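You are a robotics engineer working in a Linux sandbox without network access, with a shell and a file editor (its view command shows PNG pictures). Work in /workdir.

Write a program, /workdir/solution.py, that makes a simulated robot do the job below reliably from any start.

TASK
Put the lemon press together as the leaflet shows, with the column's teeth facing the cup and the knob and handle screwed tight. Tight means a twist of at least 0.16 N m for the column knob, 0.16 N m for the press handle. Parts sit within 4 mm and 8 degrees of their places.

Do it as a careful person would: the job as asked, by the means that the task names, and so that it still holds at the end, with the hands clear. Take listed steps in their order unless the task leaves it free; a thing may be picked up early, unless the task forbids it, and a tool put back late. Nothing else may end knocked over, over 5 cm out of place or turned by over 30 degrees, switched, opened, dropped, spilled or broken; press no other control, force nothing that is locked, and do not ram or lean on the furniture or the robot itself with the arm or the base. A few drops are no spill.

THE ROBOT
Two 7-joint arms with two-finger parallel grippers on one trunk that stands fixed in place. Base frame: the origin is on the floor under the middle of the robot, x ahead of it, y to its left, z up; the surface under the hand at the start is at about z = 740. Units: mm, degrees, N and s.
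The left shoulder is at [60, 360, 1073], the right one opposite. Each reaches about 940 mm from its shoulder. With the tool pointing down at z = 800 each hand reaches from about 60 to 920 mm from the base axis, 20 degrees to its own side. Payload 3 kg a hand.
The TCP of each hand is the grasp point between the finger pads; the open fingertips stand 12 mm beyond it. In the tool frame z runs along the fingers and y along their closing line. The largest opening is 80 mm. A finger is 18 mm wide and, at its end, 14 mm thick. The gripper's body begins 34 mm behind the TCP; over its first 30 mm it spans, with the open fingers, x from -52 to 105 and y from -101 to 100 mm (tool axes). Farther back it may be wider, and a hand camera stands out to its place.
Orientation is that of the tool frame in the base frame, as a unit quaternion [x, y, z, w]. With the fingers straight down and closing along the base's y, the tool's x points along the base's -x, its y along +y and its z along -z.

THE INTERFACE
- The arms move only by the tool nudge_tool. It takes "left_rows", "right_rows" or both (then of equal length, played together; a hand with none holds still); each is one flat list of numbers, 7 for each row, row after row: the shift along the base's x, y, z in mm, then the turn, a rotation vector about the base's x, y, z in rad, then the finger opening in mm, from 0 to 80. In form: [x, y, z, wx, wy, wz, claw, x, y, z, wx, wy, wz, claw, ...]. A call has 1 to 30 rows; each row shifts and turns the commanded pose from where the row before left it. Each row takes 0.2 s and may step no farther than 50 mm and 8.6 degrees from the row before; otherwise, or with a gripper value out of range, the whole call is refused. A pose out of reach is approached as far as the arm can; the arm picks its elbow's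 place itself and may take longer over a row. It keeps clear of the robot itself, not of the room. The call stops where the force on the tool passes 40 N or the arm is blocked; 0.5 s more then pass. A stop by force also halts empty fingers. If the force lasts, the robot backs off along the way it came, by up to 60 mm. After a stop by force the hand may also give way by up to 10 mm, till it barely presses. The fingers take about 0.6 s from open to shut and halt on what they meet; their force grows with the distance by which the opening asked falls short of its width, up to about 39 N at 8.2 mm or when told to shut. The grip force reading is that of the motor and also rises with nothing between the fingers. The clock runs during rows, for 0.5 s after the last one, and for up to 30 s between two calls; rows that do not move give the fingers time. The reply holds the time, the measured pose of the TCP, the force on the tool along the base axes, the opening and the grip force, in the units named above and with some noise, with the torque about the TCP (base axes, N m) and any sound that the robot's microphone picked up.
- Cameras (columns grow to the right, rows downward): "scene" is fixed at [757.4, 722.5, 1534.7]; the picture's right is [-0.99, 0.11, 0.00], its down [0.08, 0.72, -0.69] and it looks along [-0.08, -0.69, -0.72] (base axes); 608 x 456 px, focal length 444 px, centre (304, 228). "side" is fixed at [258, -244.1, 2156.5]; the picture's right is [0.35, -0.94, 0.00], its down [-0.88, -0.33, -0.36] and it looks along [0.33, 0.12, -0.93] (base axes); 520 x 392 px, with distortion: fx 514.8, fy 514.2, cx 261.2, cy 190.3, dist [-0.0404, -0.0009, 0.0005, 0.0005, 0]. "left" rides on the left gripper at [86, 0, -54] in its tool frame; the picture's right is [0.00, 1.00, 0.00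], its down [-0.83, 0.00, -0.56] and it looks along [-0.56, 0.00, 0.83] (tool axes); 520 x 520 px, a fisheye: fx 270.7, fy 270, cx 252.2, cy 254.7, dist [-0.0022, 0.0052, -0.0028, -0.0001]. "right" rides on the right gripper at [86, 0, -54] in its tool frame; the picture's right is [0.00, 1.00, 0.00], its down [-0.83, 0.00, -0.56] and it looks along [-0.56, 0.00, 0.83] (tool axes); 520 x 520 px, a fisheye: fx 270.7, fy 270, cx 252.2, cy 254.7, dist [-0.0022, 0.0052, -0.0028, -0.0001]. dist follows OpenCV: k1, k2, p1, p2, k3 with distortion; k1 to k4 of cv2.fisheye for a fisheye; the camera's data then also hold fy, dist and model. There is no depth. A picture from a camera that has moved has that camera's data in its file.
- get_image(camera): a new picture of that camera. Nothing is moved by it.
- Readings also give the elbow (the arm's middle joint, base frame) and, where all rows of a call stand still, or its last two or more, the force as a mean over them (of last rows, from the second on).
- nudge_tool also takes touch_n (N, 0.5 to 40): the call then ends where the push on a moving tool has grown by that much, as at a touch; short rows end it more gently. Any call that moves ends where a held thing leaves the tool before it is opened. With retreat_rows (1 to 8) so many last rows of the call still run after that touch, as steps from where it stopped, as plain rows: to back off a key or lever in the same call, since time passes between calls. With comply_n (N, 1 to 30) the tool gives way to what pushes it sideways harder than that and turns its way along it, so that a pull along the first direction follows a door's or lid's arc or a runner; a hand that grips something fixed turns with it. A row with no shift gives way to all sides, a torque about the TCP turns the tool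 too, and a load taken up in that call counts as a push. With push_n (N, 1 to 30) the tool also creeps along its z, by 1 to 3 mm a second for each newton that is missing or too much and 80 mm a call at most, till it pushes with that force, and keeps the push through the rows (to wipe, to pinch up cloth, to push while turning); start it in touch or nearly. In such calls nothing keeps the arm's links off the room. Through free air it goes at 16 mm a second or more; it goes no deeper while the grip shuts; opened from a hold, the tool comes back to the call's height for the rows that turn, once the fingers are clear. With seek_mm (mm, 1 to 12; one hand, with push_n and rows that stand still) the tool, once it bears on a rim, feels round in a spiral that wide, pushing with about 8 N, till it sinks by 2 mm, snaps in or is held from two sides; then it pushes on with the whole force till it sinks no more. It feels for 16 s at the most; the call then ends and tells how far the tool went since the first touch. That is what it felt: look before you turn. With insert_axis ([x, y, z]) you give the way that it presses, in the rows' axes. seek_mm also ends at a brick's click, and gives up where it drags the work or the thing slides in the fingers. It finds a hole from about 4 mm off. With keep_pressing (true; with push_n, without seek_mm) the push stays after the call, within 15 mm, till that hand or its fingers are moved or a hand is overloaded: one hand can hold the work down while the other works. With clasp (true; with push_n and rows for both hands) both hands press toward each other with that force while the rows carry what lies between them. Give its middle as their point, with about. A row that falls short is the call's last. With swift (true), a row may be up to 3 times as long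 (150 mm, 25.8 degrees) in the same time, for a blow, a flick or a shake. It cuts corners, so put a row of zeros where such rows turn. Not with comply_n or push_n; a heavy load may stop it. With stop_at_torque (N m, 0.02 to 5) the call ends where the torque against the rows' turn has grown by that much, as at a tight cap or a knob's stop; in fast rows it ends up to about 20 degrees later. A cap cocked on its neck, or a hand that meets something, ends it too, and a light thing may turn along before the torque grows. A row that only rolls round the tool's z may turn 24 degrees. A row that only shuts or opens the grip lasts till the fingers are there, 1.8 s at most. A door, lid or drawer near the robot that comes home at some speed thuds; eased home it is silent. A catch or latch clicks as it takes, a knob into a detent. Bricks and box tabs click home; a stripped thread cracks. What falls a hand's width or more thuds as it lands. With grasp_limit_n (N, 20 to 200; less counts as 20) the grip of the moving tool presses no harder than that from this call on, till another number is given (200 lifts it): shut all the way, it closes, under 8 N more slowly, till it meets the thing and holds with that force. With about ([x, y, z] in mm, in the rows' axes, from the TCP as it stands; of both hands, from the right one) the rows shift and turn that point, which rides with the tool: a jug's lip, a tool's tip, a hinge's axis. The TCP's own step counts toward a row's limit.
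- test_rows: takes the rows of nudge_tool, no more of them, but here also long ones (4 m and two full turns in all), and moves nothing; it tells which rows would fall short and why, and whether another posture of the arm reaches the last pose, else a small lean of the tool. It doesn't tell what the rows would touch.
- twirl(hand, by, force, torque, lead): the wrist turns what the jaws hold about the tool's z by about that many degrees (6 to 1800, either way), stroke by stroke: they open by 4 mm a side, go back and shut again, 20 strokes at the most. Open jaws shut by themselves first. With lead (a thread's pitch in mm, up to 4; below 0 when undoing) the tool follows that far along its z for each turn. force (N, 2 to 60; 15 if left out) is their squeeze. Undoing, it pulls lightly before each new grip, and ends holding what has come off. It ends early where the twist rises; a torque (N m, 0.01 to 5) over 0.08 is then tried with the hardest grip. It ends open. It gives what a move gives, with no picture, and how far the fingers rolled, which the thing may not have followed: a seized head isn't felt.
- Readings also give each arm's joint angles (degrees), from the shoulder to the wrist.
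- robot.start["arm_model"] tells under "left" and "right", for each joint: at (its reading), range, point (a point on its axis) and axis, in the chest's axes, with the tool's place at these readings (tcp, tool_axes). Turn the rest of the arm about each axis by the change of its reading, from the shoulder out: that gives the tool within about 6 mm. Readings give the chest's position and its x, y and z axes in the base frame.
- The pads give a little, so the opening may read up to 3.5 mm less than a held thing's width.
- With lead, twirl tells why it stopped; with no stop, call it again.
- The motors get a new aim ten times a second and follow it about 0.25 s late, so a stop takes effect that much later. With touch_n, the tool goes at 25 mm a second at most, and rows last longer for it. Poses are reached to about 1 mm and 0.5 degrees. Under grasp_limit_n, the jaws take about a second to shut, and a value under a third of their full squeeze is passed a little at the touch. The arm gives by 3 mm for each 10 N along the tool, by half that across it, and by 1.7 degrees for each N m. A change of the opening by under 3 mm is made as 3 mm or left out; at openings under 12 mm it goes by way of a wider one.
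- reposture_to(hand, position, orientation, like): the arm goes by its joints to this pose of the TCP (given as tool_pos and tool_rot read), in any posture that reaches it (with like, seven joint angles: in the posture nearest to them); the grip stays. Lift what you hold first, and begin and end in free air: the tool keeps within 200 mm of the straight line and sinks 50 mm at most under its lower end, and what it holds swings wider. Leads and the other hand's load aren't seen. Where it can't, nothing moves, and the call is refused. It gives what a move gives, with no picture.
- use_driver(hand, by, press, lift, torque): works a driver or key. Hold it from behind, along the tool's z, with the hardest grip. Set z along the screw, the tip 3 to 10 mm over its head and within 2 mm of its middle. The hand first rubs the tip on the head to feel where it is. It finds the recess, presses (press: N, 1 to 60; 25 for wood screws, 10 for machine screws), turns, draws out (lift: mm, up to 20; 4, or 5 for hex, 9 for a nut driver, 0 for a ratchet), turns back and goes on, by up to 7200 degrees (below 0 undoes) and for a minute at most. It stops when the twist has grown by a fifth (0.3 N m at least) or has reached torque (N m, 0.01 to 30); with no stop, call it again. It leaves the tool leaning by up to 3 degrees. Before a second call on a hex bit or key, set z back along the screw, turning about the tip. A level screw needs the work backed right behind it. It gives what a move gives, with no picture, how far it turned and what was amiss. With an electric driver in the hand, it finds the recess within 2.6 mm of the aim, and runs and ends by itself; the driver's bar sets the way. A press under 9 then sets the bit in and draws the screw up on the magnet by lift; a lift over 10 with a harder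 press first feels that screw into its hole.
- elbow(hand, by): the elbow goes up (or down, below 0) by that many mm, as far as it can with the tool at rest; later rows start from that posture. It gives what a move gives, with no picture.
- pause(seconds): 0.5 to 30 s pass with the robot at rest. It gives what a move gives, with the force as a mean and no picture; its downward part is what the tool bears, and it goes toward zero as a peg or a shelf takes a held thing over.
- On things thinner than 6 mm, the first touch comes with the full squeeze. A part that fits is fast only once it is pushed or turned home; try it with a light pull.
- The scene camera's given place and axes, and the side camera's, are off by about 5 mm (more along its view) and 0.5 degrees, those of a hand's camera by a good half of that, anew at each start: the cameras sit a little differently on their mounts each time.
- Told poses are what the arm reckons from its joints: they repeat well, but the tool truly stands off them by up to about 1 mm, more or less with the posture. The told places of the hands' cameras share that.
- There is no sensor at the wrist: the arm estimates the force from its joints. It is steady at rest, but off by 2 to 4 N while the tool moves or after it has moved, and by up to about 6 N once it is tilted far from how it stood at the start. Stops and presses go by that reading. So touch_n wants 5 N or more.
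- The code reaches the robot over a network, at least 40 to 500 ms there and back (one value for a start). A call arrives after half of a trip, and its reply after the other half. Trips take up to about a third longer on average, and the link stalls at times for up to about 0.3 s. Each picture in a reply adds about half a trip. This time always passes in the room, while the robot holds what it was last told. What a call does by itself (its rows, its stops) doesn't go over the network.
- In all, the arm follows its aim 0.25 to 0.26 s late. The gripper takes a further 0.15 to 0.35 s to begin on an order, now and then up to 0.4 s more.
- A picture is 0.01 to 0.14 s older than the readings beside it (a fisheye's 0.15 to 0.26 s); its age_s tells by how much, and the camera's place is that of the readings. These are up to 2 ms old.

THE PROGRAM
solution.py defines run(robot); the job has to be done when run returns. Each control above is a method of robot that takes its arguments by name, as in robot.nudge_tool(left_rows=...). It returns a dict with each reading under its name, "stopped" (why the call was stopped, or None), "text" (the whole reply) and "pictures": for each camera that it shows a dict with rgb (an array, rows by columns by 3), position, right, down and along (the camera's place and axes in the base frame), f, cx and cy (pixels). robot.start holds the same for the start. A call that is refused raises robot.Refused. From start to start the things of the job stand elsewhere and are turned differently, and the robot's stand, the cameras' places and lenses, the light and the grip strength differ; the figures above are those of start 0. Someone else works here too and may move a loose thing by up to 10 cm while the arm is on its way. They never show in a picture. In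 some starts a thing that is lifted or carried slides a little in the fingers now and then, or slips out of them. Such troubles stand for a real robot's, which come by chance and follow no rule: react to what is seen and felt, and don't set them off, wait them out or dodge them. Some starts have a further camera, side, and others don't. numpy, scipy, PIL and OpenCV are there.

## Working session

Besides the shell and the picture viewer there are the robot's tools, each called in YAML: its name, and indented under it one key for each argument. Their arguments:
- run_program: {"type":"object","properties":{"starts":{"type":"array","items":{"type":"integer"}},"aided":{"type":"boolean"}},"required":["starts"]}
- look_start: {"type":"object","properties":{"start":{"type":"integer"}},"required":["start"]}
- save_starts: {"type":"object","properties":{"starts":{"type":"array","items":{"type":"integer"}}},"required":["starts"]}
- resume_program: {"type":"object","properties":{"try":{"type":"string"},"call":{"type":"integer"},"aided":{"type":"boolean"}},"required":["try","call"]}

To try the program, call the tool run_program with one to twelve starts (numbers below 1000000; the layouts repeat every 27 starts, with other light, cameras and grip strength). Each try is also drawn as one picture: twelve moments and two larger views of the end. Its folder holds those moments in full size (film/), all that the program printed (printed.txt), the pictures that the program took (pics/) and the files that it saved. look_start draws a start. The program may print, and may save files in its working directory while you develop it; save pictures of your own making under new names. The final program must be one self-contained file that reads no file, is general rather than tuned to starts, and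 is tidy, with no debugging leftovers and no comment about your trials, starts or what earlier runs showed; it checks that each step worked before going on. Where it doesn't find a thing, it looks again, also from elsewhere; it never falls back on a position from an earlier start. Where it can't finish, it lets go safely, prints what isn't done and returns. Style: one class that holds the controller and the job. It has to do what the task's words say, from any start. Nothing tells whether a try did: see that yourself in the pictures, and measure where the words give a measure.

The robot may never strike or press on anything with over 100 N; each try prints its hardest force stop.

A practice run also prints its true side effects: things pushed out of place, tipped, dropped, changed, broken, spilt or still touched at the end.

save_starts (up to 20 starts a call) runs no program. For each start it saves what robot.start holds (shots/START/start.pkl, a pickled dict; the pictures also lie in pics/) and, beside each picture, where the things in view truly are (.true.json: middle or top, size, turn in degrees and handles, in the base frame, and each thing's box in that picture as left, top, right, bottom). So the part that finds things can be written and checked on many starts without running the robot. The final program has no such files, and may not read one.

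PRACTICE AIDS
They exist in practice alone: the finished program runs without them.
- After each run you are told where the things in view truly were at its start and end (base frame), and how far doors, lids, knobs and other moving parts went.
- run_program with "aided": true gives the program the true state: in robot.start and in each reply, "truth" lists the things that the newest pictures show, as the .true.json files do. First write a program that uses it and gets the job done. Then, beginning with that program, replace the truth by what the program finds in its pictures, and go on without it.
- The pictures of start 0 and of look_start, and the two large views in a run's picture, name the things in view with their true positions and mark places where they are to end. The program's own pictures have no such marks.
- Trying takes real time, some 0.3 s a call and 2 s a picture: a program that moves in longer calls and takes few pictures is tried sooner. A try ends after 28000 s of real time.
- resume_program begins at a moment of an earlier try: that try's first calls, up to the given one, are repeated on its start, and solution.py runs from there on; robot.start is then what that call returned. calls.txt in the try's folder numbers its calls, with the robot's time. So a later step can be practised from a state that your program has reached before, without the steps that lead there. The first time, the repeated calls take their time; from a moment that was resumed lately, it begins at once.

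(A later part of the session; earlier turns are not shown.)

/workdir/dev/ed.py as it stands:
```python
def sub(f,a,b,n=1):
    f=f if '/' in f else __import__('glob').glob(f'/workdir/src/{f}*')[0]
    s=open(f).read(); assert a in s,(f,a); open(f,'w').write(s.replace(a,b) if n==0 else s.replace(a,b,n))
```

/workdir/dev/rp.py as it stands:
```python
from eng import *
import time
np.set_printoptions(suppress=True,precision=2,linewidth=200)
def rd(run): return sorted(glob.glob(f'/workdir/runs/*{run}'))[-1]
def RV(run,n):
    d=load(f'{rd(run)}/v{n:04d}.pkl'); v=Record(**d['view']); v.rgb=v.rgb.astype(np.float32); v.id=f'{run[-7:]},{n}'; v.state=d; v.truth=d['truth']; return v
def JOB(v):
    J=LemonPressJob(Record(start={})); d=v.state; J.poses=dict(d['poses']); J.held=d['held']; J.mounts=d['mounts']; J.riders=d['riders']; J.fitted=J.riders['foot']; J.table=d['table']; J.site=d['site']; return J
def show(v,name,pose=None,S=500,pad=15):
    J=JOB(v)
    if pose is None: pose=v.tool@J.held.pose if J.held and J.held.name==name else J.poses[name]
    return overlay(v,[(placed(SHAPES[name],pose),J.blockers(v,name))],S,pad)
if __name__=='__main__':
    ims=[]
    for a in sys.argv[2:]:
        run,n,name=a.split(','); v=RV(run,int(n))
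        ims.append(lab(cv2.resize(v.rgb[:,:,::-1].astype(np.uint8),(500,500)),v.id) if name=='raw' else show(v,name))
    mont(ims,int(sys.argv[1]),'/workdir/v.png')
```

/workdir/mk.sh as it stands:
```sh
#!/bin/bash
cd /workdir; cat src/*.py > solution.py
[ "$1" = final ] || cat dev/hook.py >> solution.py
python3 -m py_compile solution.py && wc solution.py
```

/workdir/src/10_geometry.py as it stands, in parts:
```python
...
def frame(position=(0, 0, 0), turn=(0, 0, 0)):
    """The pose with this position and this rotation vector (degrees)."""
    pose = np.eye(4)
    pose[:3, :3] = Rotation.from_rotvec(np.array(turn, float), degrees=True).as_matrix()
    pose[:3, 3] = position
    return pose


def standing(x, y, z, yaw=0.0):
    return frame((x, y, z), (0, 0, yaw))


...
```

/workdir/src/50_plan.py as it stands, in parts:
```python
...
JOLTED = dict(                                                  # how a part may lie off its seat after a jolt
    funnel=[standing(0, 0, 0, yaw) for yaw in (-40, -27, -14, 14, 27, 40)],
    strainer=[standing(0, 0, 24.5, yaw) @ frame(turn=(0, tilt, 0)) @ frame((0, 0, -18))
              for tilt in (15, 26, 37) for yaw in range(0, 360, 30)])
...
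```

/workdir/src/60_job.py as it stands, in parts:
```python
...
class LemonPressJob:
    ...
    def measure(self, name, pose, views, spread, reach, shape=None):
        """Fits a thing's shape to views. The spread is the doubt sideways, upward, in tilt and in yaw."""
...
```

```bash
cd /workdir; sed -n 1,370p src/60_job*
```

```text
# ---------------------------------------------------------------- the controller and the job

SEARCH_ORDER = ("leaflet", "foot", "block", "arm", "head", "strainer", "funnel", "cup", "column", "handle", "spring",
                "knob")
STATIONS = dict(left=((560, 290, 80), (640, 470, 20), (790, 280, 50), (660, 90, 80)),        # x, y and finger gap
                right=((560, -250, 80), (640, -360, 20), (770, -260, 50), (660, -60, 80)))
GOOD_MATCH, POOR_MATCH = 0.45, 0.35
ON_TABLE = (2, 0.3, 0.01, 2)                                    # the doubt about a thing that has been found
PROBES = ((0, 0), (0, 0), (1.5, 0), (-1.5, 0), (0, 1.5), (0, -1.5))
PITCH, TIGHT = 1.25, 0.16
MOST_TRIES = 9


class LemonPressJob:
    """Moves one part at a time, as the state of the table calls for.

    An InterruptedError tells that a move went wrong: everything is then looked at anew. A RuntimeError ends the job.
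    """

    def __init__(self, robot):
        self.robot = robot
        self.readings = dict(robot.start)
        self.gaps = dict.fromkeys(HANDS, 80.0)
        self.mounts = {}                                        # each hand's camera in its tool frame
        self.table = np.ones(GRID.shape[:2], bool)
        self.poses = {}                                         # the things that are found and not held
        self.fitted = {}                                        # the parts on the foot, in its frame
        self.riders = dict(foot=self.fitted, block=dict(IN_BLOCK))
        self.tightened = set()
        self.site = None                                        # where the foot is to stand
        self.held = None
        self.tries = Counter()                                  # how often a hand has gone for each part
        self.doubted = set()                                    # the things that once seemed to have been moved

    # ------------------------------------------------------------ moving

    def call(self, control, **arguments):
        """Uses one of the robot's controls. Returns why it was stopped, or None."""
        reply = getattr(self.robot, control)(**arguments)
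        self.readings.update(reply)
        if self.held and reply["stopped"]:
            self.readings.update(self.robot.pause(seconds=1))
        if self.held and self.readings[self.held.hand + "_finger_gap"] < 2.5:
            name, self.held = self.held.name, None
            raise InterruptedError(f"the {name} slipped out of the fingers")
        return reply["stopped"]

    def tool(self, hand):
        turn = Rotation.from_quat(self.readings[hand + "_tool_rot"]).as_rotvec(degrees=True)
        return frame(self.readings[hand + "_tool_pos"], turn)

    def miss(self, hand, goal):
        """How far the tool is from a goal: the larger of the mm and the degrees."""
        error = inverse(goal) @ self.tool(hand)
        return max(length(error[:3, 3]), length(turn_of(error)))

    def follow(self, hand, way, **options):
        """Goes through these poses, a row for each, and rests for a row. Returns why the arm was stopped, or None."""
        way = [*way, way[-1]]
        for first in range(0, len(way) - 1, 30):
            rows = rows_along(way[first:first + 31], self.gaps[hand])
            stopped = self.call("nudge_tool", **{hand + "_rows": rows}, **options)
            if stopped:
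                return stopped
        return None

    def move(self, hand, goal, step=40.0, turn_step=7.0, **options):
        return self.follow(hand, between(hand, self.tool(hand), goal, step, turn_step), **options)

    def settle(self, hand, goal, tries=3):
        for _ in range(tries):
            if self.miss(hand, goal) < 0.6 or self.move(hand, goal, 10):
                break

    def set_gap(self, hand, gap):
        self.gaps[hand] = min(gap, 80.0)
        self.call("nudge_tool", **{hand + "_rows": [0.0] * 6 + [self.gaps[hand]]})

    def obstacles(self, poses):
        """The height map of these things, with a wall beyond the table's ends and back."""
        within = widened(np.logical_or.accumulate(self.table[::-1])[::-1].astype(np.uint8), 32)
        return np.maximum(height_map(poses), np.where(within, 0, TABLE + 200)).astype(np.float32)

    def things_about(self):
        """The things to keep clear of: those that are found, and a lost part where it may have stayed on the press."""
        due = [name for name in self.loose_parts() if self.base_is_ready(name) and not self.held]
        return {**{name: shifted(seat_of(name, self.poses), z=PARTS[name].entry) for name in due}, **self.poses}

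    def clear_levels(self, hand, poses):
        """The height to which each of these tool poses must rise for the arm, with what it holds, to be clear."""
        groups, floor = list(body_points(hand, poses, self.gaps[hand])), TABLE + 45
        if self.held:
            groups.append(apply(poses @ self.held.pose, CLOUDS[self.held.name][::3]))
            floor = TABLE if self.held.name == "foot" else floor
        limit = np.maximum(widened(self.obstacles(self.things_about()), 20), floor) + 14
        lacking = np.max([(limit[cells_of(points)] - points[..., 2]).max(-1) for points in groups], 0)
        return poses[:, 2, 3] + np.maximum(lacking, 0)

    def route(self, hand, goal, step):
        """The way from above the tool to above the goal, over whatever is between. A load is kept low."""
        way = between(hand, self.tool(hand), goal, step)
        if self.held:
            way[1:-1, 2, 3] = way[:, 2, 3].min()
        rows = np.arange(len(way))
        way[:, 2, 3] = (self.clear_levels(hand, way) - 1.3 * step * abs(rows - rows[:, None])).max(1)
        return way

    def travel(self, hand, goal, stay_up=False):
        """Goes up, across and down to the goal. Returns whether it got there."""
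        heavy = self.held and self.held.name == "foot"          # its sway alone may stop the arm
        step = 12 if heavy else 20 if self.held else 30
        for _ in range(4 if heavy else 1):
            way = self.route(hand, goal, step)
            end = way[-1] if stay_up else goal
            stopped = self.miss(hand, way[0]) > 2 and self.move(hand, way[0], step)
            stopped = stopped or self.miss(hand, way[-1]) > 2 and self.follow(hand, way)
            if not stopped and self.miss(hand, way[-1]) < 9 and self.miss(hand, end) > 2:
                stopped = self.move(hand, end, step)
            if not stopped:
                break
        return self.miss(hand, end) < 9

    def go(self, hand, goal, stay_up=False):
        if not self.travel(hand, goal, stay_up):
            raise InterruptedError(f"the {hand} hand was held up on its way")

    def park(self, hand):
        rest = standing(420, 370 * SIDE[hand] + 30, TABLE + 350) @ DOWN
        if self.miss(hand, rest) > 10:
            level = max(TABLE + 290, height_map(without(self.things_about(), "leaflet")).max() + 60)
            self.move(hand, shifted(self.tool(hand), z=max(0, level - self.tool(hand)[2, 3])))
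            self.call("reposture_to", hand=hand, position=rest[:3, 3].tolist(), orientation=[0, 1, 0, 0],
                      like=list(self.robot.start[hand + "_joint angles"]))

    def reaches(self, hand, poses):
        """Whether the robot reckons that the tool gets through these poses, in this order."""
        poses = [self.tool(hand), *poses]
        way = [poses[0]] + [pose for a, b in zip(poses, poses[1:]) for pose in between(hand, a, b, 200, 45)[1:]]
        return "fall short" not in self.robot.test_rows(**{hand + "_rows": rows_along(way[:31], 80)})["text"]

    # ------------------------------------------------------------ seeing

    def look(self, hand):
        self.call("get_image", camera=hand)
        picture, tool = self.readings["pictures"][hand], self.tool(hand)
        return Record(rgb=picture["rgb"].astype(np.float32), hand=hand, tool=tool, dist=list(picture["dist"]),
                      gap=self.readings[hand + "_finger_gap"], eye=tool @ self.mounts.get(hand, CAMERA_MOUNT),
                      focal=np.array([picture["f"], picture["fy"]]), centre=np.array([picture["cx"], picture["cy"]]))

    def look_about(self, hand, pose):
        """Views from either side of a pose, as low as is safe."""
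        sides = [pose @ frame((0, side, 0)) for side in (-50, 50)]
        return [self.look(hand) for side in sides if self.travel(hand, side, stay_up=True)]

    def look_round_press(self, hand):
        """Slanting views of the press from three sides."""
        middle = (self.poses["foot"] @ frame((0, -45, 115)))[:3, 3]
        facing = math.degrees(math.atan2(*(middle - SHOULDERS[hand])[1::-1]))
        poses = np.array([standing(*middle, facing + yaw) @ frame((-105, 0, 80)) @ DOWN for yaw in (-70, 0, 70)])
        self.gaps[hand] = 80.0
        poses[:, 2, 3] = self.clear_levels(hand, poses)
        return [self.look(hand) for pose in poses if self.travel(hand, pose)]

    def calibrate(self, hand, views):
        """Finds how the camera sits on its mount, from where it sees its own fingers."""
        sights = [(Record(**{**vars(view), "eye": CAMERA_MOUNT}), both_fingers(FINGER_LINES, view.gap), [])
                  for view in views]
        result = fit(sights, CAMERA_MOUNT, (1.9, 1.9, 4.5, 0.2, 0.2, 0.2), 20)
        if result.match >= GOOD_MATCH:
            self.mounts[hand] = inverse(result.motion) @ CAMERA_MOUNT
            for view in views:
                view.eye = view.tool @ self.mounts[hand]

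    def blockers(self, view, name):
        """The triangles that may hide a thing in a view: the hand, what it holds, and the other things."""
        faces = [apply(view.tool, joined(PALM, both_fingers(FINGER, view.gap)).faces)]
        if self.held and self.held.name != name:
            faces.append(apply(view.tool @ self.held.pose, SHAPES[self.held.name].faces))
        return faces + [apply(pose, SHAPES[other].faces) for other, pose in self.poses.items() if other != name]

    def with_riders(self, name):
        riders = self.riders.get(name, {})
        return joined(SHAPES[name], *(placed(SHAPES[rider], pose) for rider, pose in riders.items()))

    def free_things(self):
        return [name for name in SEARCH_ORDER if all(name not in riders for riders in self.riders.values())]

    def put(self, name, pose):
        self.poses[name] = pose
        for base, riders in self.riders.items():
            if name == base:
                self.poses.update({rider: pose @ relative for rider, relative in riders.items()})
            elif name in riders:
                riders[name] = inverse(self.poses[base]) @ pose

    def forget(self, name):
        """Drops what is known of the place of a thing, and of what it carries. The press stays as it is."""
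        self.riders["block"].pop(name, None)
        if name not in self.fitted:
            self.poses = without(self.poses, name, *self.riders.get(name, ()))

    def measure(self, name, pose, views, spread, reach, shape=None):
        """Fits a thing's shape to views. The spread is the doubt sideways, upward, in tilt and in yaw."""
        sideways, upward, tilt, yaw = spread
        axes = pose
        if tilt_of(pose) > 15:
            axes, upward, tilt = frame(apply(pose, CLOUDS[name]).mean(0)), max(upward, 1), max(tilt, 2)
        elif name in PARTS and PARTS[name].is_round:
            yaw = 0.01
        sights = [(view, placed(shape or SHAPES[name], pose), self.blockers(view, name)) for view in views]
        result = fit(sights, axes, (sideways, sideways, upward, tilt, tilt, yaw), reach)
        result.pose = result.motion @ pose
        return result

    def locate(self, name, views, spread, reach=12):
        """Corrects the pose of a thing, if the views show it about where it was thought to be. Returns the match."""
        result = self.measure(name, self.poses[name], views, spread, reach)
        if result.match >= GOOD_MATCH:
            self.put(name, result.pose)
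            if name == "column" and name not in self.fitted:
                self.orient(name, views, teeth, [standing(0, 0, 0, yaw) for yaw in SQUARE])
            if name == "cup" and tilt_of(result.pose) > 45:
                self.orient(name, views, mouth, [np.eye(4), frame((0, 0, 52), (180, 0, 0))])
        return result.match

    def orient(self, name, views, mark, turns):
        """Of the turns that leave a part's outline as it is, takes one that shows its mark, or else one that may."""
        poses = self.poses[name] @ np.array(turns)
        seen = np.fmax.reduce([[mark(view, pose, self.blockers(view, name)) for pose in poses] for view in views])
        self.put(name, poses[np.argmax(np.nan_to_num(seen, nan=1))])

    def locate_held(self, views):
        """Corrects the pose of the held part in the hand, in which it may have slid down or swung."""
        held = self.held
        sights = [(Record(**{**vars(view), "eye": self.mounts[held.hand]}),
                   [apply(inverse(view.tool), faces) for faces in self.blockers(view, held.name)]) for view in views]

        def attempt(pose, sights, spread, reach, bonus):
            shape = placed(SHAPES[held.name], pose)
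            result = fit([(view, shape, blockers) for view, blockers in sights], np.eye(4), spread, reach)
            return Record(pose=result.motion @ pose, match=result.match, merit=result.match + bonus)

        results = [attempt(held.pose, sights, (0.8, 0.5, 0.8, 0.6, 1.5, 0.8), 8, 0.05),
                   attempt(held.pose, sights, (3, 1, 4, 1, 6, 1.5), 30, 0)]
        if max(result.match for result in results) < held.match - 0.1:
            for slide, swing in itertools.product((0, 8, 16, 24), (-18, 0, 18)):
                pose = frame(-slide * views[-1].tool[2, :3], (0, swing, 0)) @ held.pose
                results.append(attempt(pose, sights[-1:], (3, 1, 3, 1, 6, 1.5), 24, -0.05))
        best = max(results, key=lambda result: result.merit)
        if best.match >= POOR_MATCH:
            held.pose, held.match = best.pose, best.match

    def watch(self, view):
        """Checks that a view shows the things nearby where they were."""
        for name in self.free_things():
            if name not in self.doubted and length(self.poses[name][:2, 3] - view.tool[:2, 3]) < 260:
                result = self.measure(name, self.poses[name], [view], ON_TABLE, 6)
                if result.seen > 0.5 and result.match < POOR_MATCH:
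                    self.doubted.add(name)
                    raise InterruptedError(f"the {name} is not where it was")

    def find_in_block(self, name, views):
        """The best fit of a part in the drying block, which looks the same from both sides."""
        places = [self.poses["block"] @ standing(0, 0, 0, yaw) @ IN_BLOCK[name] for yaw in ALONG]
        results = [self.measure(name, place, nearest(views, place), (2, 1, 1.5, 3), 12) for place in places]
        return max(results, key=lambda result: result.match)

    def find_on_press(self, name, views):
        """The best fit of a part at its seat, or as a jolt may have left it."""
        seat = seat_of(name, self.poses)
        seated = self.measure(name, seat, views, (1.5, 2.5, 2, 2), 16)
        jolted = [self.measure(name, seat @ jolt, views, (2, 1.5, 4, 5), 8) for jolt in JOLTED.get(name, ())]
        return max([seated, *jolted], key=lambda result: result.match + 0.03 * (result is seated))

    def search(self, name, volume, views):
        """Looks for a thing all over the table, by colour and then by its edges, and in the block and on the press."""
        shape = self.with_riders(name)
        handled = name in STEPS[1:] and self.tries[name]
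        overhang = np.roll(self.table, -8 * bool(handled), 0)
        free = (widened(height_map(self.poses), 4) == 0) & (self.table | overhang)
        results = [self.find_in_block(name, views)] if name in IN_BLOCK and "block" in self.poses else []
        for rest in [np.eye(4)] + (rests(name) if handled else []):
            yaws = np.arange(0, 360, 8.0)
            if name == "leaflet":
                free, yaws = free | True, np.arange(-135, -44, 3.0)
            elif name in PARTS and PARTS[name].is_round and abs(rest[2, 2]) > 0.99:
                yaws = yaws[:1]
            for place in likely_places(volume, placed(LIDDED.get(name, shape), rest), yaws, free, 6):
                near = nearest(views, place)
                pose = self.measure(name, place @ rest, near, (8, 0.1, 0.01, 7), 20, shape).pose
                results.append(self.measure(name, pose, near, ON_TABLE, 6, shape))
        if handled and self.base_is_ready(name):
            results.append(self.find_on_press(name, nearest(views, self.poses["foot"])))
        best = max(results, key=lambda result: result.match + 0.03 * (tilt_of(result.pose) < 15))
        if best.match >= GOOD_MATCH:
            self.put(name, best.pose)
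            self.locate(name, nearest(views, best.pose), ON_TABLE, 4)

    def survey(self):
        """Looks over the table with both hands, from new places each round, till everything is found."""
        for shift in ((0, 0), (-50, 40), (10, -45)):
            views = []
            for hand, other in (HANDS, HANDS[::-1]):
                self.park(other)
                for x, y, gap in STATIONS[hand]:
                    self.gaps[hand] = gap
                    self.travel(hand, shifted(standing(x, y, TABLE + 300), *shift) @ DOWN, stay_up=True)
                    views.append(self.look(hand))
                if hand not in self.mounts:
                    self.calibrate(hand, [view for view in views if view.hand == hand])
            volume = tone_volume(views)
            self.table = table_top(volume)
            if self.fitted and "foot" in self.poses:
                views += self.look_round_press(hand)
            self.park(hand)
            for name in self.free_things():
                if name in self.poses and self.locate(name, nearest(views, self.poses[name]), ON_TABLE, 6) < GOOD_MATCH:
                    self.forget(name)
            for name in self.free_things():
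                if name not in self.poses:
                    self.search(name, volume, views)
            missing = [name for name in SHAPES if name not in self.poses]
            missing += [f"fingers of the {hand} hand" for hand in HANDS if hand not in self.mounts]
            if not missing:
                self.take_stock(nearest(views, self.poses["foot"]))
                return
        raise RuntimeError("the cameras did not find the " + " and the ".join(missing))

    # ------------------------------------------------------------ the state of the press

    def loose_parts(self):
        return [name for name in STEPS[1:] if name not in self.fitted]

    def base_is_ready(self, name):
        return "foot" in self.poses and PARTS[name].base in ("foot", *self.fitted)

    def seat_error(self, name):
        return inverse(seat_of(name, self.poses)) @ self.poses[name]

    def in_place(self, name):
        error = self.seat_error(name)
        return length(error[:3, 3]) < 4 and (tilt_of(error) if PARTS[name].is_round else length(turn_of(error))) < 7

    def take_stock(self, views):
        """Counts the parts that are in place as fitted, after a new look at those that a jolt may have shifted."""
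        for name in JOLTED:
            result = name in self.fitted and self.find_on_press(name, views)
            if result and result.match >= GOOD_MATCH:
                del self.fitted[name]
                self.put(name, result.pose)
        for name in self.loose_parts():
            if self.base_is_ready(name) and self.in_place(name) and (name not in SCREWED or name in self.tightened):
                self.fitted[name] = inverse(self.poses["foot"]) @ self.poses[name]

    # ------------------------------------------------------------ planning

    def grips(self, name, hand, poses, upright=False):
        """The best holds in which a hand can take a part from among these things, and what each costs."""
        spec = PARTS[name]
        picks = poses[name] @ spec.holds[(lean_of(spec.holds) < 1) | (not upright)]
        cost = np.zeros(len(picks))
        if spec.is_round and not upright:                       # at a stretch, the fingers' very ends will do
            short = picks.copy()
            short[:, :2, 3] -= 12 * picks[:, :2, 2]
            picks, cost = np.concatenate([picks, short]), np.r_[cost, cost + 3]
        lifts = np.maximum(TABLE + 2 - lowest(picks, FINGERTIPS), 0)
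        picks[:, 2, 3] += lifts
        cost = cost + lifts / 3 + reach_cost(hand, picks, 60)
```

```bash
cd /workdir; sed -n 371,720p src/60_job*; cat dev/hook.py dev/ed.py dev/prep.py
```

```text
        usable = np.isfinite(cost) & (lifts < 9) & (abs(picks[:, 2, 1]) < 0.25) & (lean_of(picks) < 52)
        groups = body_points(hand, picks[usable], spec.opening)
        cost = cost[usable] + crowding(groups, self.obstacles(without(poses, name)))
        cost[np.isinf(crowding(groups[1:], height_map({name: poses[name]})))] = np.inf
        best = np.argsort(cost)[:min(40, np.sum(cost < TOO_HARD))]
        return inverse(poses[name]) @ picks[usable][best], cost[best]

    def grasp_cost(self, name, poses):
        return min(self.grips(name, hand, poses)[1].min(initial=np.inf) for hand in HANDS)

    def plans(self, name, goals, poses, prices=0.0, base=None, held=None):
        """Ways to bring a part to one of the goals with one grasp, or with the one that it is held in; cheapest first."""
        spec, heights = PARTS[name], self.obstacles(without(poses, name))
        rise = spec.entry - spec.let_go + 20 if base else 40
        plans, on_thread = [], base and name in SCREWED
        for hand in [held.hand] if held else HANDS:
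            holds, cost = (inverse(held.pose)[None], 0) if held else self.grips(name, hand, poses, on_thread)
            puts = goals[:, None] @ holds
            rolls = posture(hand, puts).roll
            rolling = abs(rolls - posture(hand, poses[name] @ holds).roll) / 300
            rolling += 12 * ramp(rolls, 60, -30) * bool(on_thread)      # the first stroke wants room
            cost = cost + np.reshape(prices, (-1, 1)) + rolling + reach_cost(hand, puts, rise)
            best = np.unravel_index(np.argsort(cost, None)[:min(400, np.isfinite(cost).sum())], cost.shape)
            cost = cost[best] + crowding(body_points(hand, puts[best], spec.width + 8), heights)
            plans += [Record(name=name, hand=hand, pick=poses[name] @ holds[j], hold=holds[j], goal=goals[i], base=base,
                             rise=rise, cost=total) for i, j, total in zip(*best, cost) if np.isfinite(total)]
        return sorted(plans, key=lambda plan: plan.cost)

    def seating_plans(self, name, poses):
        spec = PARTS[name]
        goals = seat_of(name, poses) @ frame((0, 0, spec.let_go)) @ spins(name, 15)
        return self.plans(name, goals, poses, base=spec.base)

    def aside_plans(self, name, for_part=None):
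        """Ways to set a part on a free spot from which it can be seated, and where it is out of another's way."""
        others = without(self.poses, name)
        pose = self.tool(self.held.hand) @ self.held.pose if self.held else self.poses[name]
        taken = height_map(others) + height_map(without({"foot": self.site}, name)) + ~self.table > 0
        spots = lattice(range(580, 800, 25), range(-350, 476, 25), [0] if PARTS[name].is_round else range(0, 360, 45))
        room = room_about(apply(spots, CLOUDS[name][::20]), taken)
        reach = np.min([length(spots[:, :2, 3] - SHOULDERS[hand][:2]) for hand in HANDS], 0)
        ranks = np.where(room > 15, 4 * ramp(room, 70, 15) + 4 * ramp(reach, 680, 800), np.inf)
        ranks += length(spots[:, :2, 3] - pose[:2, 3]) / 200
        ways = (spins(name, 30)[:, None] @ stances(name, pose)).reshape(-1, 4, 4)
        goals, prices = np.zeros((0, 4, 4)), []
        while len(goals) < 24 * len(ways) and np.isfinite(ranks.min()):
            index = ranks.argmin()
            there, options = {**others, name: spots[index]}, spots[index] @ ways
            price = ranks[index]
            if for_part and self.grasp_cost(for_part, without(there, *self.movable_things(name, for_part))) > HARD:
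                price += 30
            if name != "foot":
                price += cheapest(self.seating_plans(name, at_turn_of(name, there, self.site)), 30)
            lying, aslant = options[:, 2, 2] < 0.75, options[:, 2, 2] < 0.99
            prices.extend(price + 4 * aslant + lying * (20 + 10 * options[:, 0, 2]))
            goals = np.concatenate([goals, options])
            ranks[length(spots[:, :2, 3] - spots[index, :2, 3]) + 40 * length(spots[:, 0, :2] - spots[index, 0, :2]) < 55] = np.inf
        prices = np.where(room_about(apply(goals, CLOUDS[name][::20]), taken) > 12, prices, np.inf)
        return self.plans(name, goals, {**others, name: pose}, prices, held=self.held)

    def feasible(self, plans):
        """The first of the plans that the robot's own reckoning agrees with. Many tries call for another way."""
        if plans and self.tries[plans[0].name] > 2:
            plans = plans[7 * (self.tries[plans[0].name] - 2):] or plans
        for plan in plans[:3] + plans[3:120:6]:
            put = plan.goal @ plan.hold
            level = max(plan.pick[2, 3] + 50, put[2, 3] + plan.rise)
            over = [shifted(pose, z=level - pose[2, 3]) for pose in (plan.pick, put)]
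            if self.reaches(plan.hand, [over[0], plan.pick, *over, put]):
                return plan
        return None

    def movable_things(self, *apart_from):
        names = self.loose_parts() + ["foot"] * (not self.fitted)
        return [name for name in names if name not in apart_from]

    def hindrances(self, name):
        """What had best be moved before a part is grasped."""
        near = sorted(self.movable_things(name), key=lambda other: length((self.poses[other] - self.poses[name])[:2, 3]))
        best, least = (), self.grasp_cost(name, self.poses)
        for group in (group for count in (1, 2, 3) for group in itertools.combinations(near[:5], count)):
            bother = sum(DETOUR[other] for other in group) / 3
            cost = bother + self.grasp_cost(name, without(self.poses, *group)) if bother < least else np.inf
            best, least = (group, cost) if cost < least else (best, least)
        return sorted(best, key=lambda other: self.grasp_cost(other, self.poses) + DETOUR[other] / 3)

    def clearing_plan(self, name):
        """The move that frees the way to a part, if it needs one."""
        return next(filter(None, (self.feasible(self.aside_plans(other, name)) for other in self.hindrances(name))), None)

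    def crossed_by(self, sites):
        """For each site of the foot, which of the loose parts are in its way."""
        loose = [name for name in self.loose_parts() if name not in self.riders["block"]]
        rooms = [room_about(apply(sites, FOOTPRINT), height_map({name: self.poses[name]}) > 0) for name in loose]
        return [list(itertools.compress(loose, room < 14)) for room in np.transpose(rooms)]

    def site_cost(self, site, in_the_way):
        """What it would cost to bring the foot to a site and to build the press there."""
        poses = without(self.poses, *in_the_way)
        cost = 0 if np.allclose(site, poses["foot"]) else cheapest(self.plans("foot", site[None], poses), np.inf) / 2
        for name in STEPS[1:]:
            if name in poses:
                cost += cheapest(self.seating_plans(name, at_turn_of(name, poses, site)), DETOUR[name])
        return cost

    def choose_site(self):
        """Where both hands can best work on the foot."""
        sites = np.concatenate([[self.poses["foot"]], lattice(range(590, 800, 22), range(-154, 199, 22), range(0, 360, 20))])
        outlines, crossed = apply(sites, FOOTPRINT), [[]] + self.crossed_by(sites[1:])
        price = 1 + length(outlines - outlines[0]).mean(1) / 60 + [6 * len(names) for names in crossed]
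        fixed = without(self.poses, *(name for name in STEPS if name not in self.riders["block"]))
        price[room_about(outlines, height_map(fixed) + ~self.table > 0) < 12] = np.inf
        price[0] = 0
        ranks = price.copy()
        for name in STEPS[1:]:
            spec = PARTS[name]
            goals = (sites @ spec.seat)[:, None, None] @ spins(name, 90)[:, None]
            costs = [np.full(len(sites), DETOUR[name])]
            for hand in HANDS:
                holds, cost = self.grips(name, hand, self.poses, name in SCREWED)
                costs.append((cost[:8] + reach_cost(hand, goals @ holds[:8], spec.entry + 20)).min((1, 2), initial=np.inf))
            ranks += np.min(costs, 0)
        over_stud = (sites @ PARTS["handle"].seat)[:, None] @ grasps((0, 0, 100), SQUARE, 0)
        ranks += np.minimum(*(reach_cost(hand, over_stud, 40).min(1) for hand in HANDS))
        ranks[0] = 0 if np.isfinite(ranks[0]) else np.inf
        options = []
        for _ in range(16):
            index = ranks.argmin()
            options.append((price[index] + self.site_cost(sites[index], crossed[index]), index))
            ranks[length(outlines - outlines[index]).mean(1) < 28 * (index > 0) + 1e-6] = np.inf
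        return sites[min(options)[1]]

    def preparations(self):
        """The moves that come before the next step: fetching what would be out of reach, and placing the foot."""
        if self.site is None:
            self.site = self.choose_site()
        if self.fitted or length(apply(self.site, FOOTPRINT) - apply(self.poses["foot"], FOOTPRINT)).mean() < 14:
            self.site = self.poses["foot"]
        in_the_way = [] if self.site is self.poses["foot"] else self.crossed_by(self.site[None])[0]
        for name in self.loose_parts():
            alone = at_turn_of(name, without(self.poses, *self.movable_things(name)), self.site)
            if name in in_the_way or name != self.loose_parts()[0] and self.grasp_cost(name, alone) > HARD:
                yield self.clearing_plan(name) or self.feasible(self.aside_plans(name))
        if self.site is not self.poses["foot"] and not in_the_way:
            yield self.feasible(self.plans("foot", self.site[None], self.poses)) or self.clearing_plan("foot")
        self.site = self.poses["foot"]

    def next_plan(self):
        """The move that is due, going by where everything now is."""
        if self.held:
            return self.feasible(self.aside_plans(self.held.name))
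        name = self.loose_parts()[0]
        over_it = [other for other in STEPS[STEPS.index(name):] if other in self.fitted and other != "spring"]
        if over_it:
            return self.feasible(self.aside_plans(over_it[-1]))
        plan = next(filter(None, self.preparations()), None)
        plan = plan or self.clearing_plan(name) or self.feasible(self.seating_plans(name, self.poses))
        if not plan and name == "column":                       # it stands safest in the foot, till it is turned there
            turned_seats = seat_of(name, self.poses) @ np.array([standing(0, 0, 0, yaw) for yaw in SQUARE])
            plan = self.feasible(self.plans(name, turned_seats, self.poses, base="foot"))
        return plan or self.feasible(self.aside_plans(name))

    # ------------------------------------------------------------ handling

    def grasp(self, plan):
        """Shuts the fingers on a part, after a look at its neighbours and a close look at it."""
        name, hand, spec = plan.name, plan.hand, PARTS[plan.name]
        self.gaps[hand] = spec.opening
        self.go(hand, shifted(plan.pick, z=55), stay_up=True)
        self.watch(self.look(hand))
        self.go(hand, shifted(plan.pick, z=55))
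        if self.locate(name, [self.look(hand)], (4, 0.3, 0.3, 3), 20) < GOOD_MATCH:
            self.forget(name)
            raise InterruptedError(f"the {name} is not where it was")
        pick = self.poses[name] @ plan.hold
        if length((pick - plan.pick)[:3, 3]) > 25 or length(turn_of(inverse(pick) @ plan.pick)) > 25:
            raise InterruptedError(f"the {name} stands otherwise than was thought")
        self.settle(hand, shifted(pick, z=30))
        self.move(hand, pick, 5, touch_n=8)
        if self.tool(hand)[2, 3] < pick[2, 3] + 3:
            self.settle(hand, pick, 2)
            self.set_gap(hand, 0)
        if abs(self.readings[hand + "_finger_gap"] - spec.width) > 4:
            self.set_gap(hand, spec.opening)
            self.move(hand, shifted(pick, z=55), 9)
            self.forget(name)
            raise InterruptedError(f"the fingers missed the {name}")

    def lift(self, plan):
        """Takes the grasped part up a little, off its thread if need be, and looks how it sits in the fingers."""
        name, hand = plan.name, plan.hand
        on_thread = name in SCREWED and self.base_is_ready(name) and length(self.seat_error(name)[:3, 3]) < 20
        in_hand = inverse(self.tool(hand)) @ self.poses.pop(name)
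        self.held = Record(name=name, hand=hand, pose=shifted(in_hand, y=-(in_hand @ plan.hold)[1, 3]), match=0.65)
        for riders in self.riders.values():
            riders.pop(name, None)
        if on_thread:
            self.unscrew(name, hand)
        self.move(hand, shifted(self.tool(hand), z=45 if name == "column" else 22), 6)
        self.locate_held([self.look(hand)])

    def lower(self, plan):
        """Brings the held part down on its base, or on the table, feeling about if it does not go all the way.

        Returns the pose in which it should come to rest.
        """
        name, hand, base, spec = plan.name, plan.hand, plan.base, PARTS[plan.name]
        rise, depth = (spec.entry - spec.let_go + 7, 3) if base else (10 if name == "foot" else 25, 14)
        on_base = inverse(self.poses[base]) @ plan.goal if base else None

        def goal():
            return self.poses[base] @ on_base if base else plan.goal

        def tool_at(*offset):                                   # the foot sags in the fingers, and the table rights it
            return shifted(goal(), *offset) @ (plan.hold if name == "foot" else inverse(self.held.pose))

        def is_down():
            return (self.tool(hand) @ self.held.pose - goal())[2, 3] < spec.slack

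        views = self.look_about(hand, tool_at(0, 0, rise)) if base else []
        for offset in PROBES:
            self.go(hand, tool_at(0, 0, rise + 8))
            views.append(self.look(hand))
            self.locate_held(views)
            if base and self.locate(base, views, (1.5, 0.8, 0.7, 1.2)) < POOR_MATCH:
                raise InterruptedError(f"the {base} is not where it was")
            self.settle(hand, tool_at(*offset, rise), 4 if base else 1)
            self.move(hand, tool_at(*offset, -depth), 4, touch_n=spec.touch)
            if not base or not is_down():
                self.locate_held([self.look(hand)])
            if is_down():
                return shifted(goal(), z=-spec.let_go) if base else self.tool(hand) @ self.held.pose
            self.move(hand, tool_at(*offset, rise), 6)
            views = []
        raise InterruptedError(f"the {name} does not go down")

    def release(self, hand, gap):
        """Opens the fingers by stages: a sudden release may jolt the press."""
        grip = self.readings[hand + "_finger_gap"]
        for stage in (grip - 2, grip + 1, gap):
            self.set_gap(hand, max(stage, 0))

    def let_go(self):
        """Opens the fingers a little and draws the hand up."""
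        (name, hand), self.held = (self.held.name, self.held.hand), None
        self.release(hand, max(self.readings[hand + "_finger_gap"], PARTS[name].width) + 9)
        self.move(hand, shifted(self.tool(hand), z=45), 9)

    def roll(self, hand, axis, angle, sink):
        """Rolls the tool clockwise about a thread's axis, and down it. Returns the torque against that turn."""
        self.move(hand, axis @ standing(0, 0, -sink, -angle) @ inverse(axis) @ self.tool(hand))
        return dot(self.readings[hand + "_torque"], axis[:3, 2])

    def screw_down(self, plan):
        """Runs the knob or the handle down its thread, stroke by stroke, till the twist passes TIGHT for a while.

        The torque reading is rough, so it counts from that of the first two turns, which are free.
        """
        name, hand, spec = plan.name, plan.hand, PARTS[plan.name]
        axis = self.tool(hand) @ self.held.pose
        axis = axis @ standing(0, 0, 0, 120 - posture(hand, axis @ plan.hold).roll)
        torques, excess = [], 0.0
        for _ in range(18):
            self.roll(hand, axis, 0, 1)
            for _ in range(round((posture(hand, self.tool(hand)).roll + 120) / 30)):
                torques.append(self.roll(hand, axis, 30, PITCH / 12))
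                excess = max(0, excess + torques[-1] - np.mean(torques[:24]) - TIGHT) * (len(torques) > 24)
                if excess > 0.5:
                    self.tightened.add(name)
                    break
            self.roll(hand, axis, -2, 1.5)                      # a column that hangs in the grip would drop and jolt
            if name in self.tightened:
                return
            self.release(hand, spec.width + 12)
            self.settle(hand, shifted(axis, z=-min(len(torques) * PITCH / 12, spec.let_go)) @ plan.hold)
            self.set_gap(hand, 0)

    def unscrew(self, name, hand):
        self.tightened.discard(name)
        for _ in range(5):
            if "come off" in (self.call("twirl", hand=hand, by=-900, force=60, lead=-PITCH) or ""):
                return
        self.let_go()
        raise RuntimeError(f"the {name} has to come off again, but does not")

    def carry_out(self, plan):
        """Moves a part as planned, and looks where it then is."""
        name, hand = plan.name, plan.hand
        if not self.held:
            self.grasp(plan)
            self.lift(plan)
        pose = self.lower(plan)
        if plan.base and name in SCREWED:
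            self.screw_down(plan)
        self.let_go()
        self.put(name, pose)
        views = self.look_about(hand, self.tool(hand)) + (self.look_round_press(hand) if plan.base else [])
        self.park(hand)
        if self.locate(name, views, (1.5, 1.5, 2, 2), 16) < GOOD_MATCH:
            self.forget(name)
            raise InterruptedError(f"the {name} is not where it was put")
        if plan.base:
            self.take_stock(views)

    # ------------------------------------------------------------ the job

    def assemble(self):
        unsure = True
        while self.loose_parts():
            if unsure and not self.held:
                self.survey()
                unsure = False
                continue
            plan = self.next_plan()
            if not plan or self.tries[plan.name] >= MOST_TRIES:
                raise RuntimeError(f"there is no way to fit the {self.loose_parts()[0]}")
            self.tries[plan.name] += 1
            try:
                self.carry_out(plan)
            except InterruptedError as trouble:
                print(f"Looking again: {trouble}.")
                unsure = True
                if not self.held:
                    self.park(plan.hand)

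    def run(self):
        try:
            self.assemble()
            print("The press is put together.")
        except (RuntimeError, self.robot.Refused) as trouble:
            print(f"Stopped: {trouble}. Not fitted: {', '.join(self.loose_parts())}.")
        with contextlib.suppress(InterruptedError):
            if self.held:
                self.move(self.held.hand, shifted(self.tool(self.held.hand), z=-350), 4, touch_n=PARTS[self.held.name].touch)
                self.let_go()
        for hand in HANDS:
            self.park(hand)


def run(robot):
    LemonPressJob(robot).run()


# ================= DEV HOOK
import pickle as _pk, time as _time, traceback as _tb, copy as _copy
_NAMES=dict(foot='press foot',cup='juice cup',column='toothed column',arm='ring arm',funnel='juice funnel',strainer='strainer cone',spring='return spring',head='press head',knob='column knob',handle='press handle',block='drying block',leaflet='press leaflet')
_OFF={'foot':(0,45),'arm':(0,49),'funnel':(-11.5,0),'head':(-10.5,43.5)}
_S=Record(f=None,depth=0,n=0,truth={},job=None,short=[])
def _log(t):
    if _S.f is None: _S.f=open('log.txt','w')
    _S.f.write(f"{_S.n:4d} {_S.job.readings['clock']:6.1f} "+'  '*_S.depth+t+'\n'); _S.f.flush()
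def _p(p): return f"({p[0,3]:.1f},{p[1,3]:.1f},{p[2,3]:.1f} y{yaw_of(p):.1f} t{tilt_of(p):.1f})"
def _tp(p):
    q=p@inverse(DOWN); return f"({p[0,3]:.1f},{p[1,3]:.1f},{p[2,3]:.1f} y{yaw_of(q):.1f} t{tilt_of(q):.1f})"
def _a(a):
    if isinstance(a,np.ndarray): return (_p(a) if a[2,2]>0 else _tp(a)) if a.shape==(4,4) else 'arr'
    if isinstance(a,Record):
        if hasattr(a,'hold'): return f"<{a.name} {a.hand} cost {a.cost:.1f} goal{_p(a.goal)} hold{_tp(a.hold)}>"
        if hasattr(a,'rgb'): return f'v{a.id}'
        if hasattr(a,'match'): return f"m{a.match:.2f} s{a.seen:.2f}"+(_p(a.pose) if hasattr(a,'pose') else '')
        return 'rec'
    if isinstance(a,(list,tuple)): return '['+' '.join(_a(x) for x in a[:8])+']'
    if isinstance(a,dict): return 'dict'
    if isinstance(a,float): return f'{a:.2f}'
    return str(a)
def _err(n,p):
    t=_S.truth.get(_NAMES[n])
    if not t: return ''
    tp=standing(*t['centre'][:2],t['foot_top_z'][0],t['yaw'])@frame((*_OFF.get(n,(0,0)),0))
    c=CLOUDS[n]; mid=apply(p,((c.min(0)+c.max(0))/2)[None])[0]; w=apply(p,c)
    e=mid-t['centre']
    return f" ERR({e[0]:.1f},{e[1]:.1f},{w[:,2].min()-t['foot_top_z'][0]:.1f} y{wrapped(yaw_of(p)-t['yaw']):.0f}) truetilt {t['tilt']} z{t['foot_top_z'][0]}"
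def _wrap(name,quiet=False):
    if not hasattr(LemonPressJob,name): return
    f=getattr(LemonPressJob,name)
    def g(self,*a,**k):
        head=name+' '+' '.join(_a(x) for x in a)+' '.join(f' {x}={_a(y)}' for x,y in k.items())
        if not quiet: _log('> '+head)
        _S.depth+=1; t0=_time.process_time()
        try: r=f(self,*a,**k)
        except (InterruptedError,RuntimeError) as e:
            if not hasattr(e,'logged'): e.logged=1; _log(f'!! {e}'); _S.short.append(f'!!@{_S.n}')
            raise
        finally: _S.depth-=1
        extra=''
        if name in('locate','search') and a[0] in self.poses: extra=_p(self.poses[a[0]])+_err(a[0],self.poses[a[0]])
        if name=='locate_held' and self.held:
            p=self.tool(self.held.hand)@self.held.pose; extra=f"inhand {self.held.pose[:3,3].round(1)} world"+_p(p)+_err(self.held.name,p)
        if name=='take_stock': extra=' '.join(self.fitted)
        if name=='next_plan' and r and not r.base: _S.short.append(f"aside:{r.name}")
        dt=_time.process_time()-t0
        _log(('' if quiet else '< ')+(head if quiet else name)+' = '+_a(r)+' '+extra+(f' cpu{dt:.0f}' if dt>3 else ''))
        return r
    setattr(LemonPressJob,name,g)
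for _n in 'survey carry_out grasp lift lower screw_down unscrew let_go park watch take_stock'.split(): _wrap(_n)
for _n in 'locate locate_held search choose_site next_plan feasible hindrances find_on_press find_in_block'.split(): _wrap(_n,True)
_roll=LemonPressJob.roll
def _r(self,hand,axis,angle,*a):
    r=_roll(self,hand,axis,angle,*a); t=_S.truth.get(_NAMES[self.held.name])
    if angle==-2 and t: _log(f"stroke true {t['centre']} y{t['yaw']} t{t['tilt']}")
    return r
LemonPressJob.roll=_r
_fit=fit
def fit(sights,axes,spread,reach):
    r=_fit(sights,axes,spread,reach)
    if not _S.mute: m=inverse(axes)@r.motion@axes; _log(f"  fit m{r.match:.2f} s{r.seen:.2f} d{m[:3,3].round(1)} r{turn_of(m).round(1)}")
    return r
_S.mute=False
def _muted(name):
    f=getattr(LemonPressJob,name)
    def g(self,*a,**k):
        was=_S.mute; _S.mute=True
        try: return f(self,*a,**k)
        finally: _S.mute=was
    setattr(LemonPressJob,name,g)
_muted('search'); _muted('find_on_press')
_S.was=None
def _jolt():
    J=_S.job
    if 'strainer' not in J.fitted or _NAMES['strainer'] not in _S.truth: _S.was=None; return
    f,t=_S.truth[_NAMES['funnel']],_S.truth[_NAMES['strainer']]; now=np.array([f['yaw'],t['yaw'],t['tilt']])
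    if _S.was is not None and abs(wrapped(now-_S.was)).max()>4: m=f'JOLT@{_S.n}{wrapped(now-_S.was)}'; _S.short.append(m); _log(m)
    _S.was=now
class _Robot:
    def __init__(s,robot): s.r=robot; s.start=robot.start; s.Refused=robot.Refused
    def __getattr__(s,control):
        def g(**k):
            L=getattr(s.r,control)(**k); _S.n+=1
            for t in L.get('truth') or []: _S.truth[t['name']]=t
            _jolt()
            if control not in('get_image','test_rows'): _S.job.readings.update(L); _logcall(_S.job,control,k,L['stopped'],L)
            return L
        return g
def _logcall(self,control,k,r,L):
    if control!='get_image':
        h='left' if 'left_rows' in k or k.get('hand')=='left' else 'right' if 'right_rows' in k or k.get('hand')=='right' else (self.held.hand if self.held else 'left')
        o={x:y for x,y in k.items() if not x.endswith('_rows') and x!='hand'}
        sound=' '.join(l for l in L['text'].split('\n') if 'sound' in l or 'hear' in l)
        _log(f". {control[:5]} {h[0]} {_tp(self.tool(h))} g{L[h+'_finger_gap']}/{L[h+'_grip_force']:.0f} F{L[h+'_wrist_force']} T{L[h+'_torque']} E{[int(x) for x in L[h+'_elbow'][1:]]} Q{[int(x) for x in L[h+'_joint angles'][:6]]} q7={L[h+'_joint angles'][6]} {o or ''} {'STOP '+r if r else ''} {sound}"+(' TXT '+L['text'].split('\n')[0] if control=='twirl' else ''))
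        if r and 'as much as was asked' not in r and 'left the tool' not in r and control!='twirl': _S.short.append(f'STOP@{_S.n}:'+r.split('): ')[-1][:26])
_look=LemonPressJob.look
def _l(self,hand):
    v=_look(self,hand); v.id=_S.n
    _pk.dump(dict(view={**vars(v),'rgb':v.rgb.astype(np.uint8)},poses=self.poses,held=self.held,mounts=self.mounts,riders=self.riders,truth=dict(_S.truth),table=self.table,site=self.site,tries=self.tries,tightened=self.tightened,gaps=self.gaps),open(f'v{v.id:04d}.pkl','wb'))
    return v
LemonPressJob.look=_l
def run(robot):
    J=_S.job=LemonPressJob(_Robot(robot)); t0=_time.time()
    if 'PREP' in globals(): PREP(J)
    try: J.run()
    except Exception: print(_tb.format_exc()[-900:])
    bad=_S.short
    print(f"calls {_S.n} wall {_time.time()-t0:.0f}s",' | '.join(bad)[:700])
def sub(f,a,b,n=1):
    f=f if '/' in f else __import__('glob').glob(f'/workdir/src/{f}*')[0]
    s=open(f).read(); assert a in s,(f,a); open(f,'w').write(s.replace(a,b) if n==0 else s.replace(a,b,n))

def restore(J,path,fitted=(),gaps=80.0):
    d=_pk.load(open(path,'rb'))
    J.poses=d['poses']; J.mounts=d['mounts']; J.riders=d['riders']; J.fitted=J.riders['foot']; J.table=d['table']; J.site=d['site']
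    J.tries=d['tries']; J.tightened=d['tightened']; J.gaps=d['gaps']; J.held=d['held']; _S.truth.update({k:v for k,v in d['truth'].items() if k not in _S.truth})
    for n in fitted: J.fitted[n]=inverse(J.poses['foot'])@J.poses[n]
    if J.fitted: J.site=J.poses['foot']
```

```bash
cd /workdir; export OMP_NUM_THREADS=1; cat dev/t15.py; cat dev/t23.py; python3 - <<'E'
import sys; sys.path.insert(0,'dev')
from ed import sub
sub('50','''    strainer=[standing(0, 0, 24.5, yaw) @ frame(turn=(0, tilt, 0)) @ frame((0, 0, -18))
              for tilt in (15, 26, 37) for yaw in range(0, 360, 30)])''','''    strainer=[standing(0, 0, 0, yaw) @ pose for yaw in range(0, 360, 24) for pose in (
        frame((-4, 0, 6), (0, 14, 0)), frame((12, 0, 11)), frame((20, 0, 11)), frame((28, 0, 11)),
        *(frame((0, 0, 24.5), (0, tilt, 0)) @ frame((0, 0, -18)) for tilt in (15, 26, 37)))])''')
sub('60','''        jolted = [self.measure(name, seat @ jolt, views, (2, 1.5, 4, 5), 8) for jolt in JOLTED.get(name, ())]
        return max([seated, *jolted], key=lambda result: result.match + 0.03 * (result is seated))''','''        jolted = [self.measure(name, seat @ jolt, views, (3, 1.5, 4, 5), 10) for jolt in JOLTED.get(name, ())]
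        bonus = 0.07 if name == "strainer" else 0.03
        return max([seated, *jolted], key=lambda result: result.match + bonus * (result is seated))''')
E
./mk.sh
```

```text
from rp import *
for run,ids in (('031_start31',(284,286,289,291,293)),('031_start31',(334,336,340,342,344)),('031_start31',(498,500,503,505,507)),('031_start31',(610,613,616,618,620)),('031_start27',(350,352,356,358,360))):
    V=[RV(run,n) for n in ids]; J=JOB(V[-1]); om=J.measure; log=[]
    J.measure=lambda *a:(log.append(om(*a)),log[-1])[1]
    for n in JOLTED:
        log.clear(); t0=time.time(); r=J.find_on_press(n,V); seat=seat_of(n,J.poses); t=V[-1].truth[NAMES[n]]
        f=lambda r:(lambda e:f"m{r.match:.2f} d{e[:3,3].round(0)} t{tilt_of(e):.0f} y{yaw_of(e):.0f}")(inverse(seat)@r.pose)
        print(ids[0],n,f'{time.time()-t0:.0f}s','seat',f(log[0]),'| best',' ; '.join(f(x) for x in sorted(log[1:],key=lambda x:-x.match)[:3]),'| true',t['yaw'],t['tilt'])
        J.put(n,r.pose)
from rp import *
import re,sys
def groups(run):
    L=open(rd(run)+'/log.txt').read()
    for m in re.finditer(r'> take_stock \[(.*?)\]',L): yield [int(x[1:]) for x in m.group(1).split()]
H=dict(seat=[np.eye(4)],tip=JOLTED['strainer'][:36],
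  edge=[standing(0,0,6,yaw)@frame((-4,0,0),(0,14,0)) for yaw in range(0,360,30)],
  rim=[standing(0,0,11,yaw)@frame((r,0,0)) for r,n in((3,90),(12,45),(20,24),(28,18)) for yaw in range(0,360,n)])
for run in sys.argv[1:]:
  for ids in groups(run):
    V=[RV(run,n) for n in ids]; v=max(V,key=lambda v:int(v.id.split(',')[1])); J=JOB(v); t=v.truth[NAMES['strainer']]
    if t['centre'][2]<850 or 'funnel' not in J.poses: continue
    seat=seat_of('strainer',J.poses); out=[]
    for k,hs in H.items():
        rs=[J.measure('strainer',seat@h,V,*(((1.5,2.5,2,2),16) if k=='seat' else ((3,1.5,4,5),10))) for h in hs]
        far=[r for r in rs if k=='seat' or tilt_of(inverse(seat)@r.pose)>7 or length((inverse(seat)@r.pose)[:3,3])>4.5]
        r=max(far,key=lambda r:r.match); c=apply(r.pose,np.array([[0,0,18.]]))[0]
        out.append(f"{k} {r.match:.2f} e{length(c-t['centre']):.0f} t{tilt_of(r.pose):.0f}")
    print(run[-2:],ids[0],'H' if 'head' in J.poses and J.poses['head'][2,3]>850 else ' ','true z',t['centre'][2],'t',t['tilt'],'|',' | '.join(out),flush=True)
 1526  9436 80479 solution.py
```

```bash
cd /workdir/dev; export OMP_NUM_THREADS=1; timeout 550 python3 t15.py
```

```text
284 funnel 1s seat m0.66 d[ 0. -0. -0.] t1 y-0 | best m0.64 d[-0. -0. -1.] t1 y-14 ; m0.64 d[-0. -0. -1.] t1 y40 ; m0.64 d[ 0. -0. -1.] t1 y15 | true -100.0 2
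284 strainer 11s seat m0.70 d[0. 0. 2.] t1 y-0 | best m0.55 d[-2. -4.  4.] t12 y48 ; m0.55 d[-2. -4.  4.] t12 y48 ; m0.55 d[ 0. -4.  4.] t15 y96 | true -61.0 2
334 funnel 1s seat m0.75 d[-0. -2.  0.] t1 y0 | best m0.69 d[-0. -2.  0.] t1 y8 ; m0.69 d[-1. -2.  0.] t1 y21 ; m0.67 d[-1. -2.  0.] t1 y-47 | true -100.0 2
334 strainer 11s seat m0.66 d[-0.  1.  1.] t0 y0 | best m0.60 d[-2.  3.  3.] t11 y-49 ; m0.60 d[-2.  3.  3.] t11 y-48 ; m0.58 d[-3. -0.  3.] t13 y0 | true -61.0 2
498 funnel 1s seat m0.64 d[ 0. -1.  0.] t0 y2 | best m0.74 d[ 1. -1.  0.] t1 y23 ; m0.67 d[ 0. -1.  1.] t0 y39 ; m0.65 d[ 1. -1.  0.] t0 y8 | true -77.0 2
498 strainer 11s seat m0.53 d[ 0. -4. -1.] t2 y0 | best m0.75 d[-1.  7.  8.] t19 y-73 ; m0.75 d[-1.  7.  8.] t19 y-92 ; m0.74 d[-1.  7.  8.] t19 y-93 | true -47.0 21
610 funnel 1s seat m0.62 d[ 2. -0.  0.] t1 y-0 | best m0.67 d[ 3.  2. -0.] t1 y22 ; m0.62 d[ 2. -0.  0.] t1 y-26 ; m0.62 d[ 2. -0.  0.] t1 y-39 | true -77.0 2
610 strainer 10s seat m0.49 d[-1. -1.  2.] t1 y0 | best m0.66 d[-1.  5.  8.] t16 y-50 ; m0.65 d[-1.  5.  8.] t16 y-71 ; m0.65 d[-1.  5.  8.] t16 y-70 | true -48.0 20
350 funnel 2s seat m0.75 d[-1. -1. -1.] t0 y1 | best m0.69 d[ 0. -1. -1.] t1 y40 ; m0.69 d[ 0. -1. -1.] t1 y27 ; m0.68 d[-0. -1. -1.] t0 y15 | true -60.0 2
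350 strainer 12s seat m0.69 d[ 1. -0.  1.] t1 y-0 | best m0.63 d[3. 0. 3.] t10 y168 ; m0.62 d[3. 1. 3.] t12 y-144 ; m0.60 d[-4. -1.  6.] t9 y1 | true 113.0 2
```

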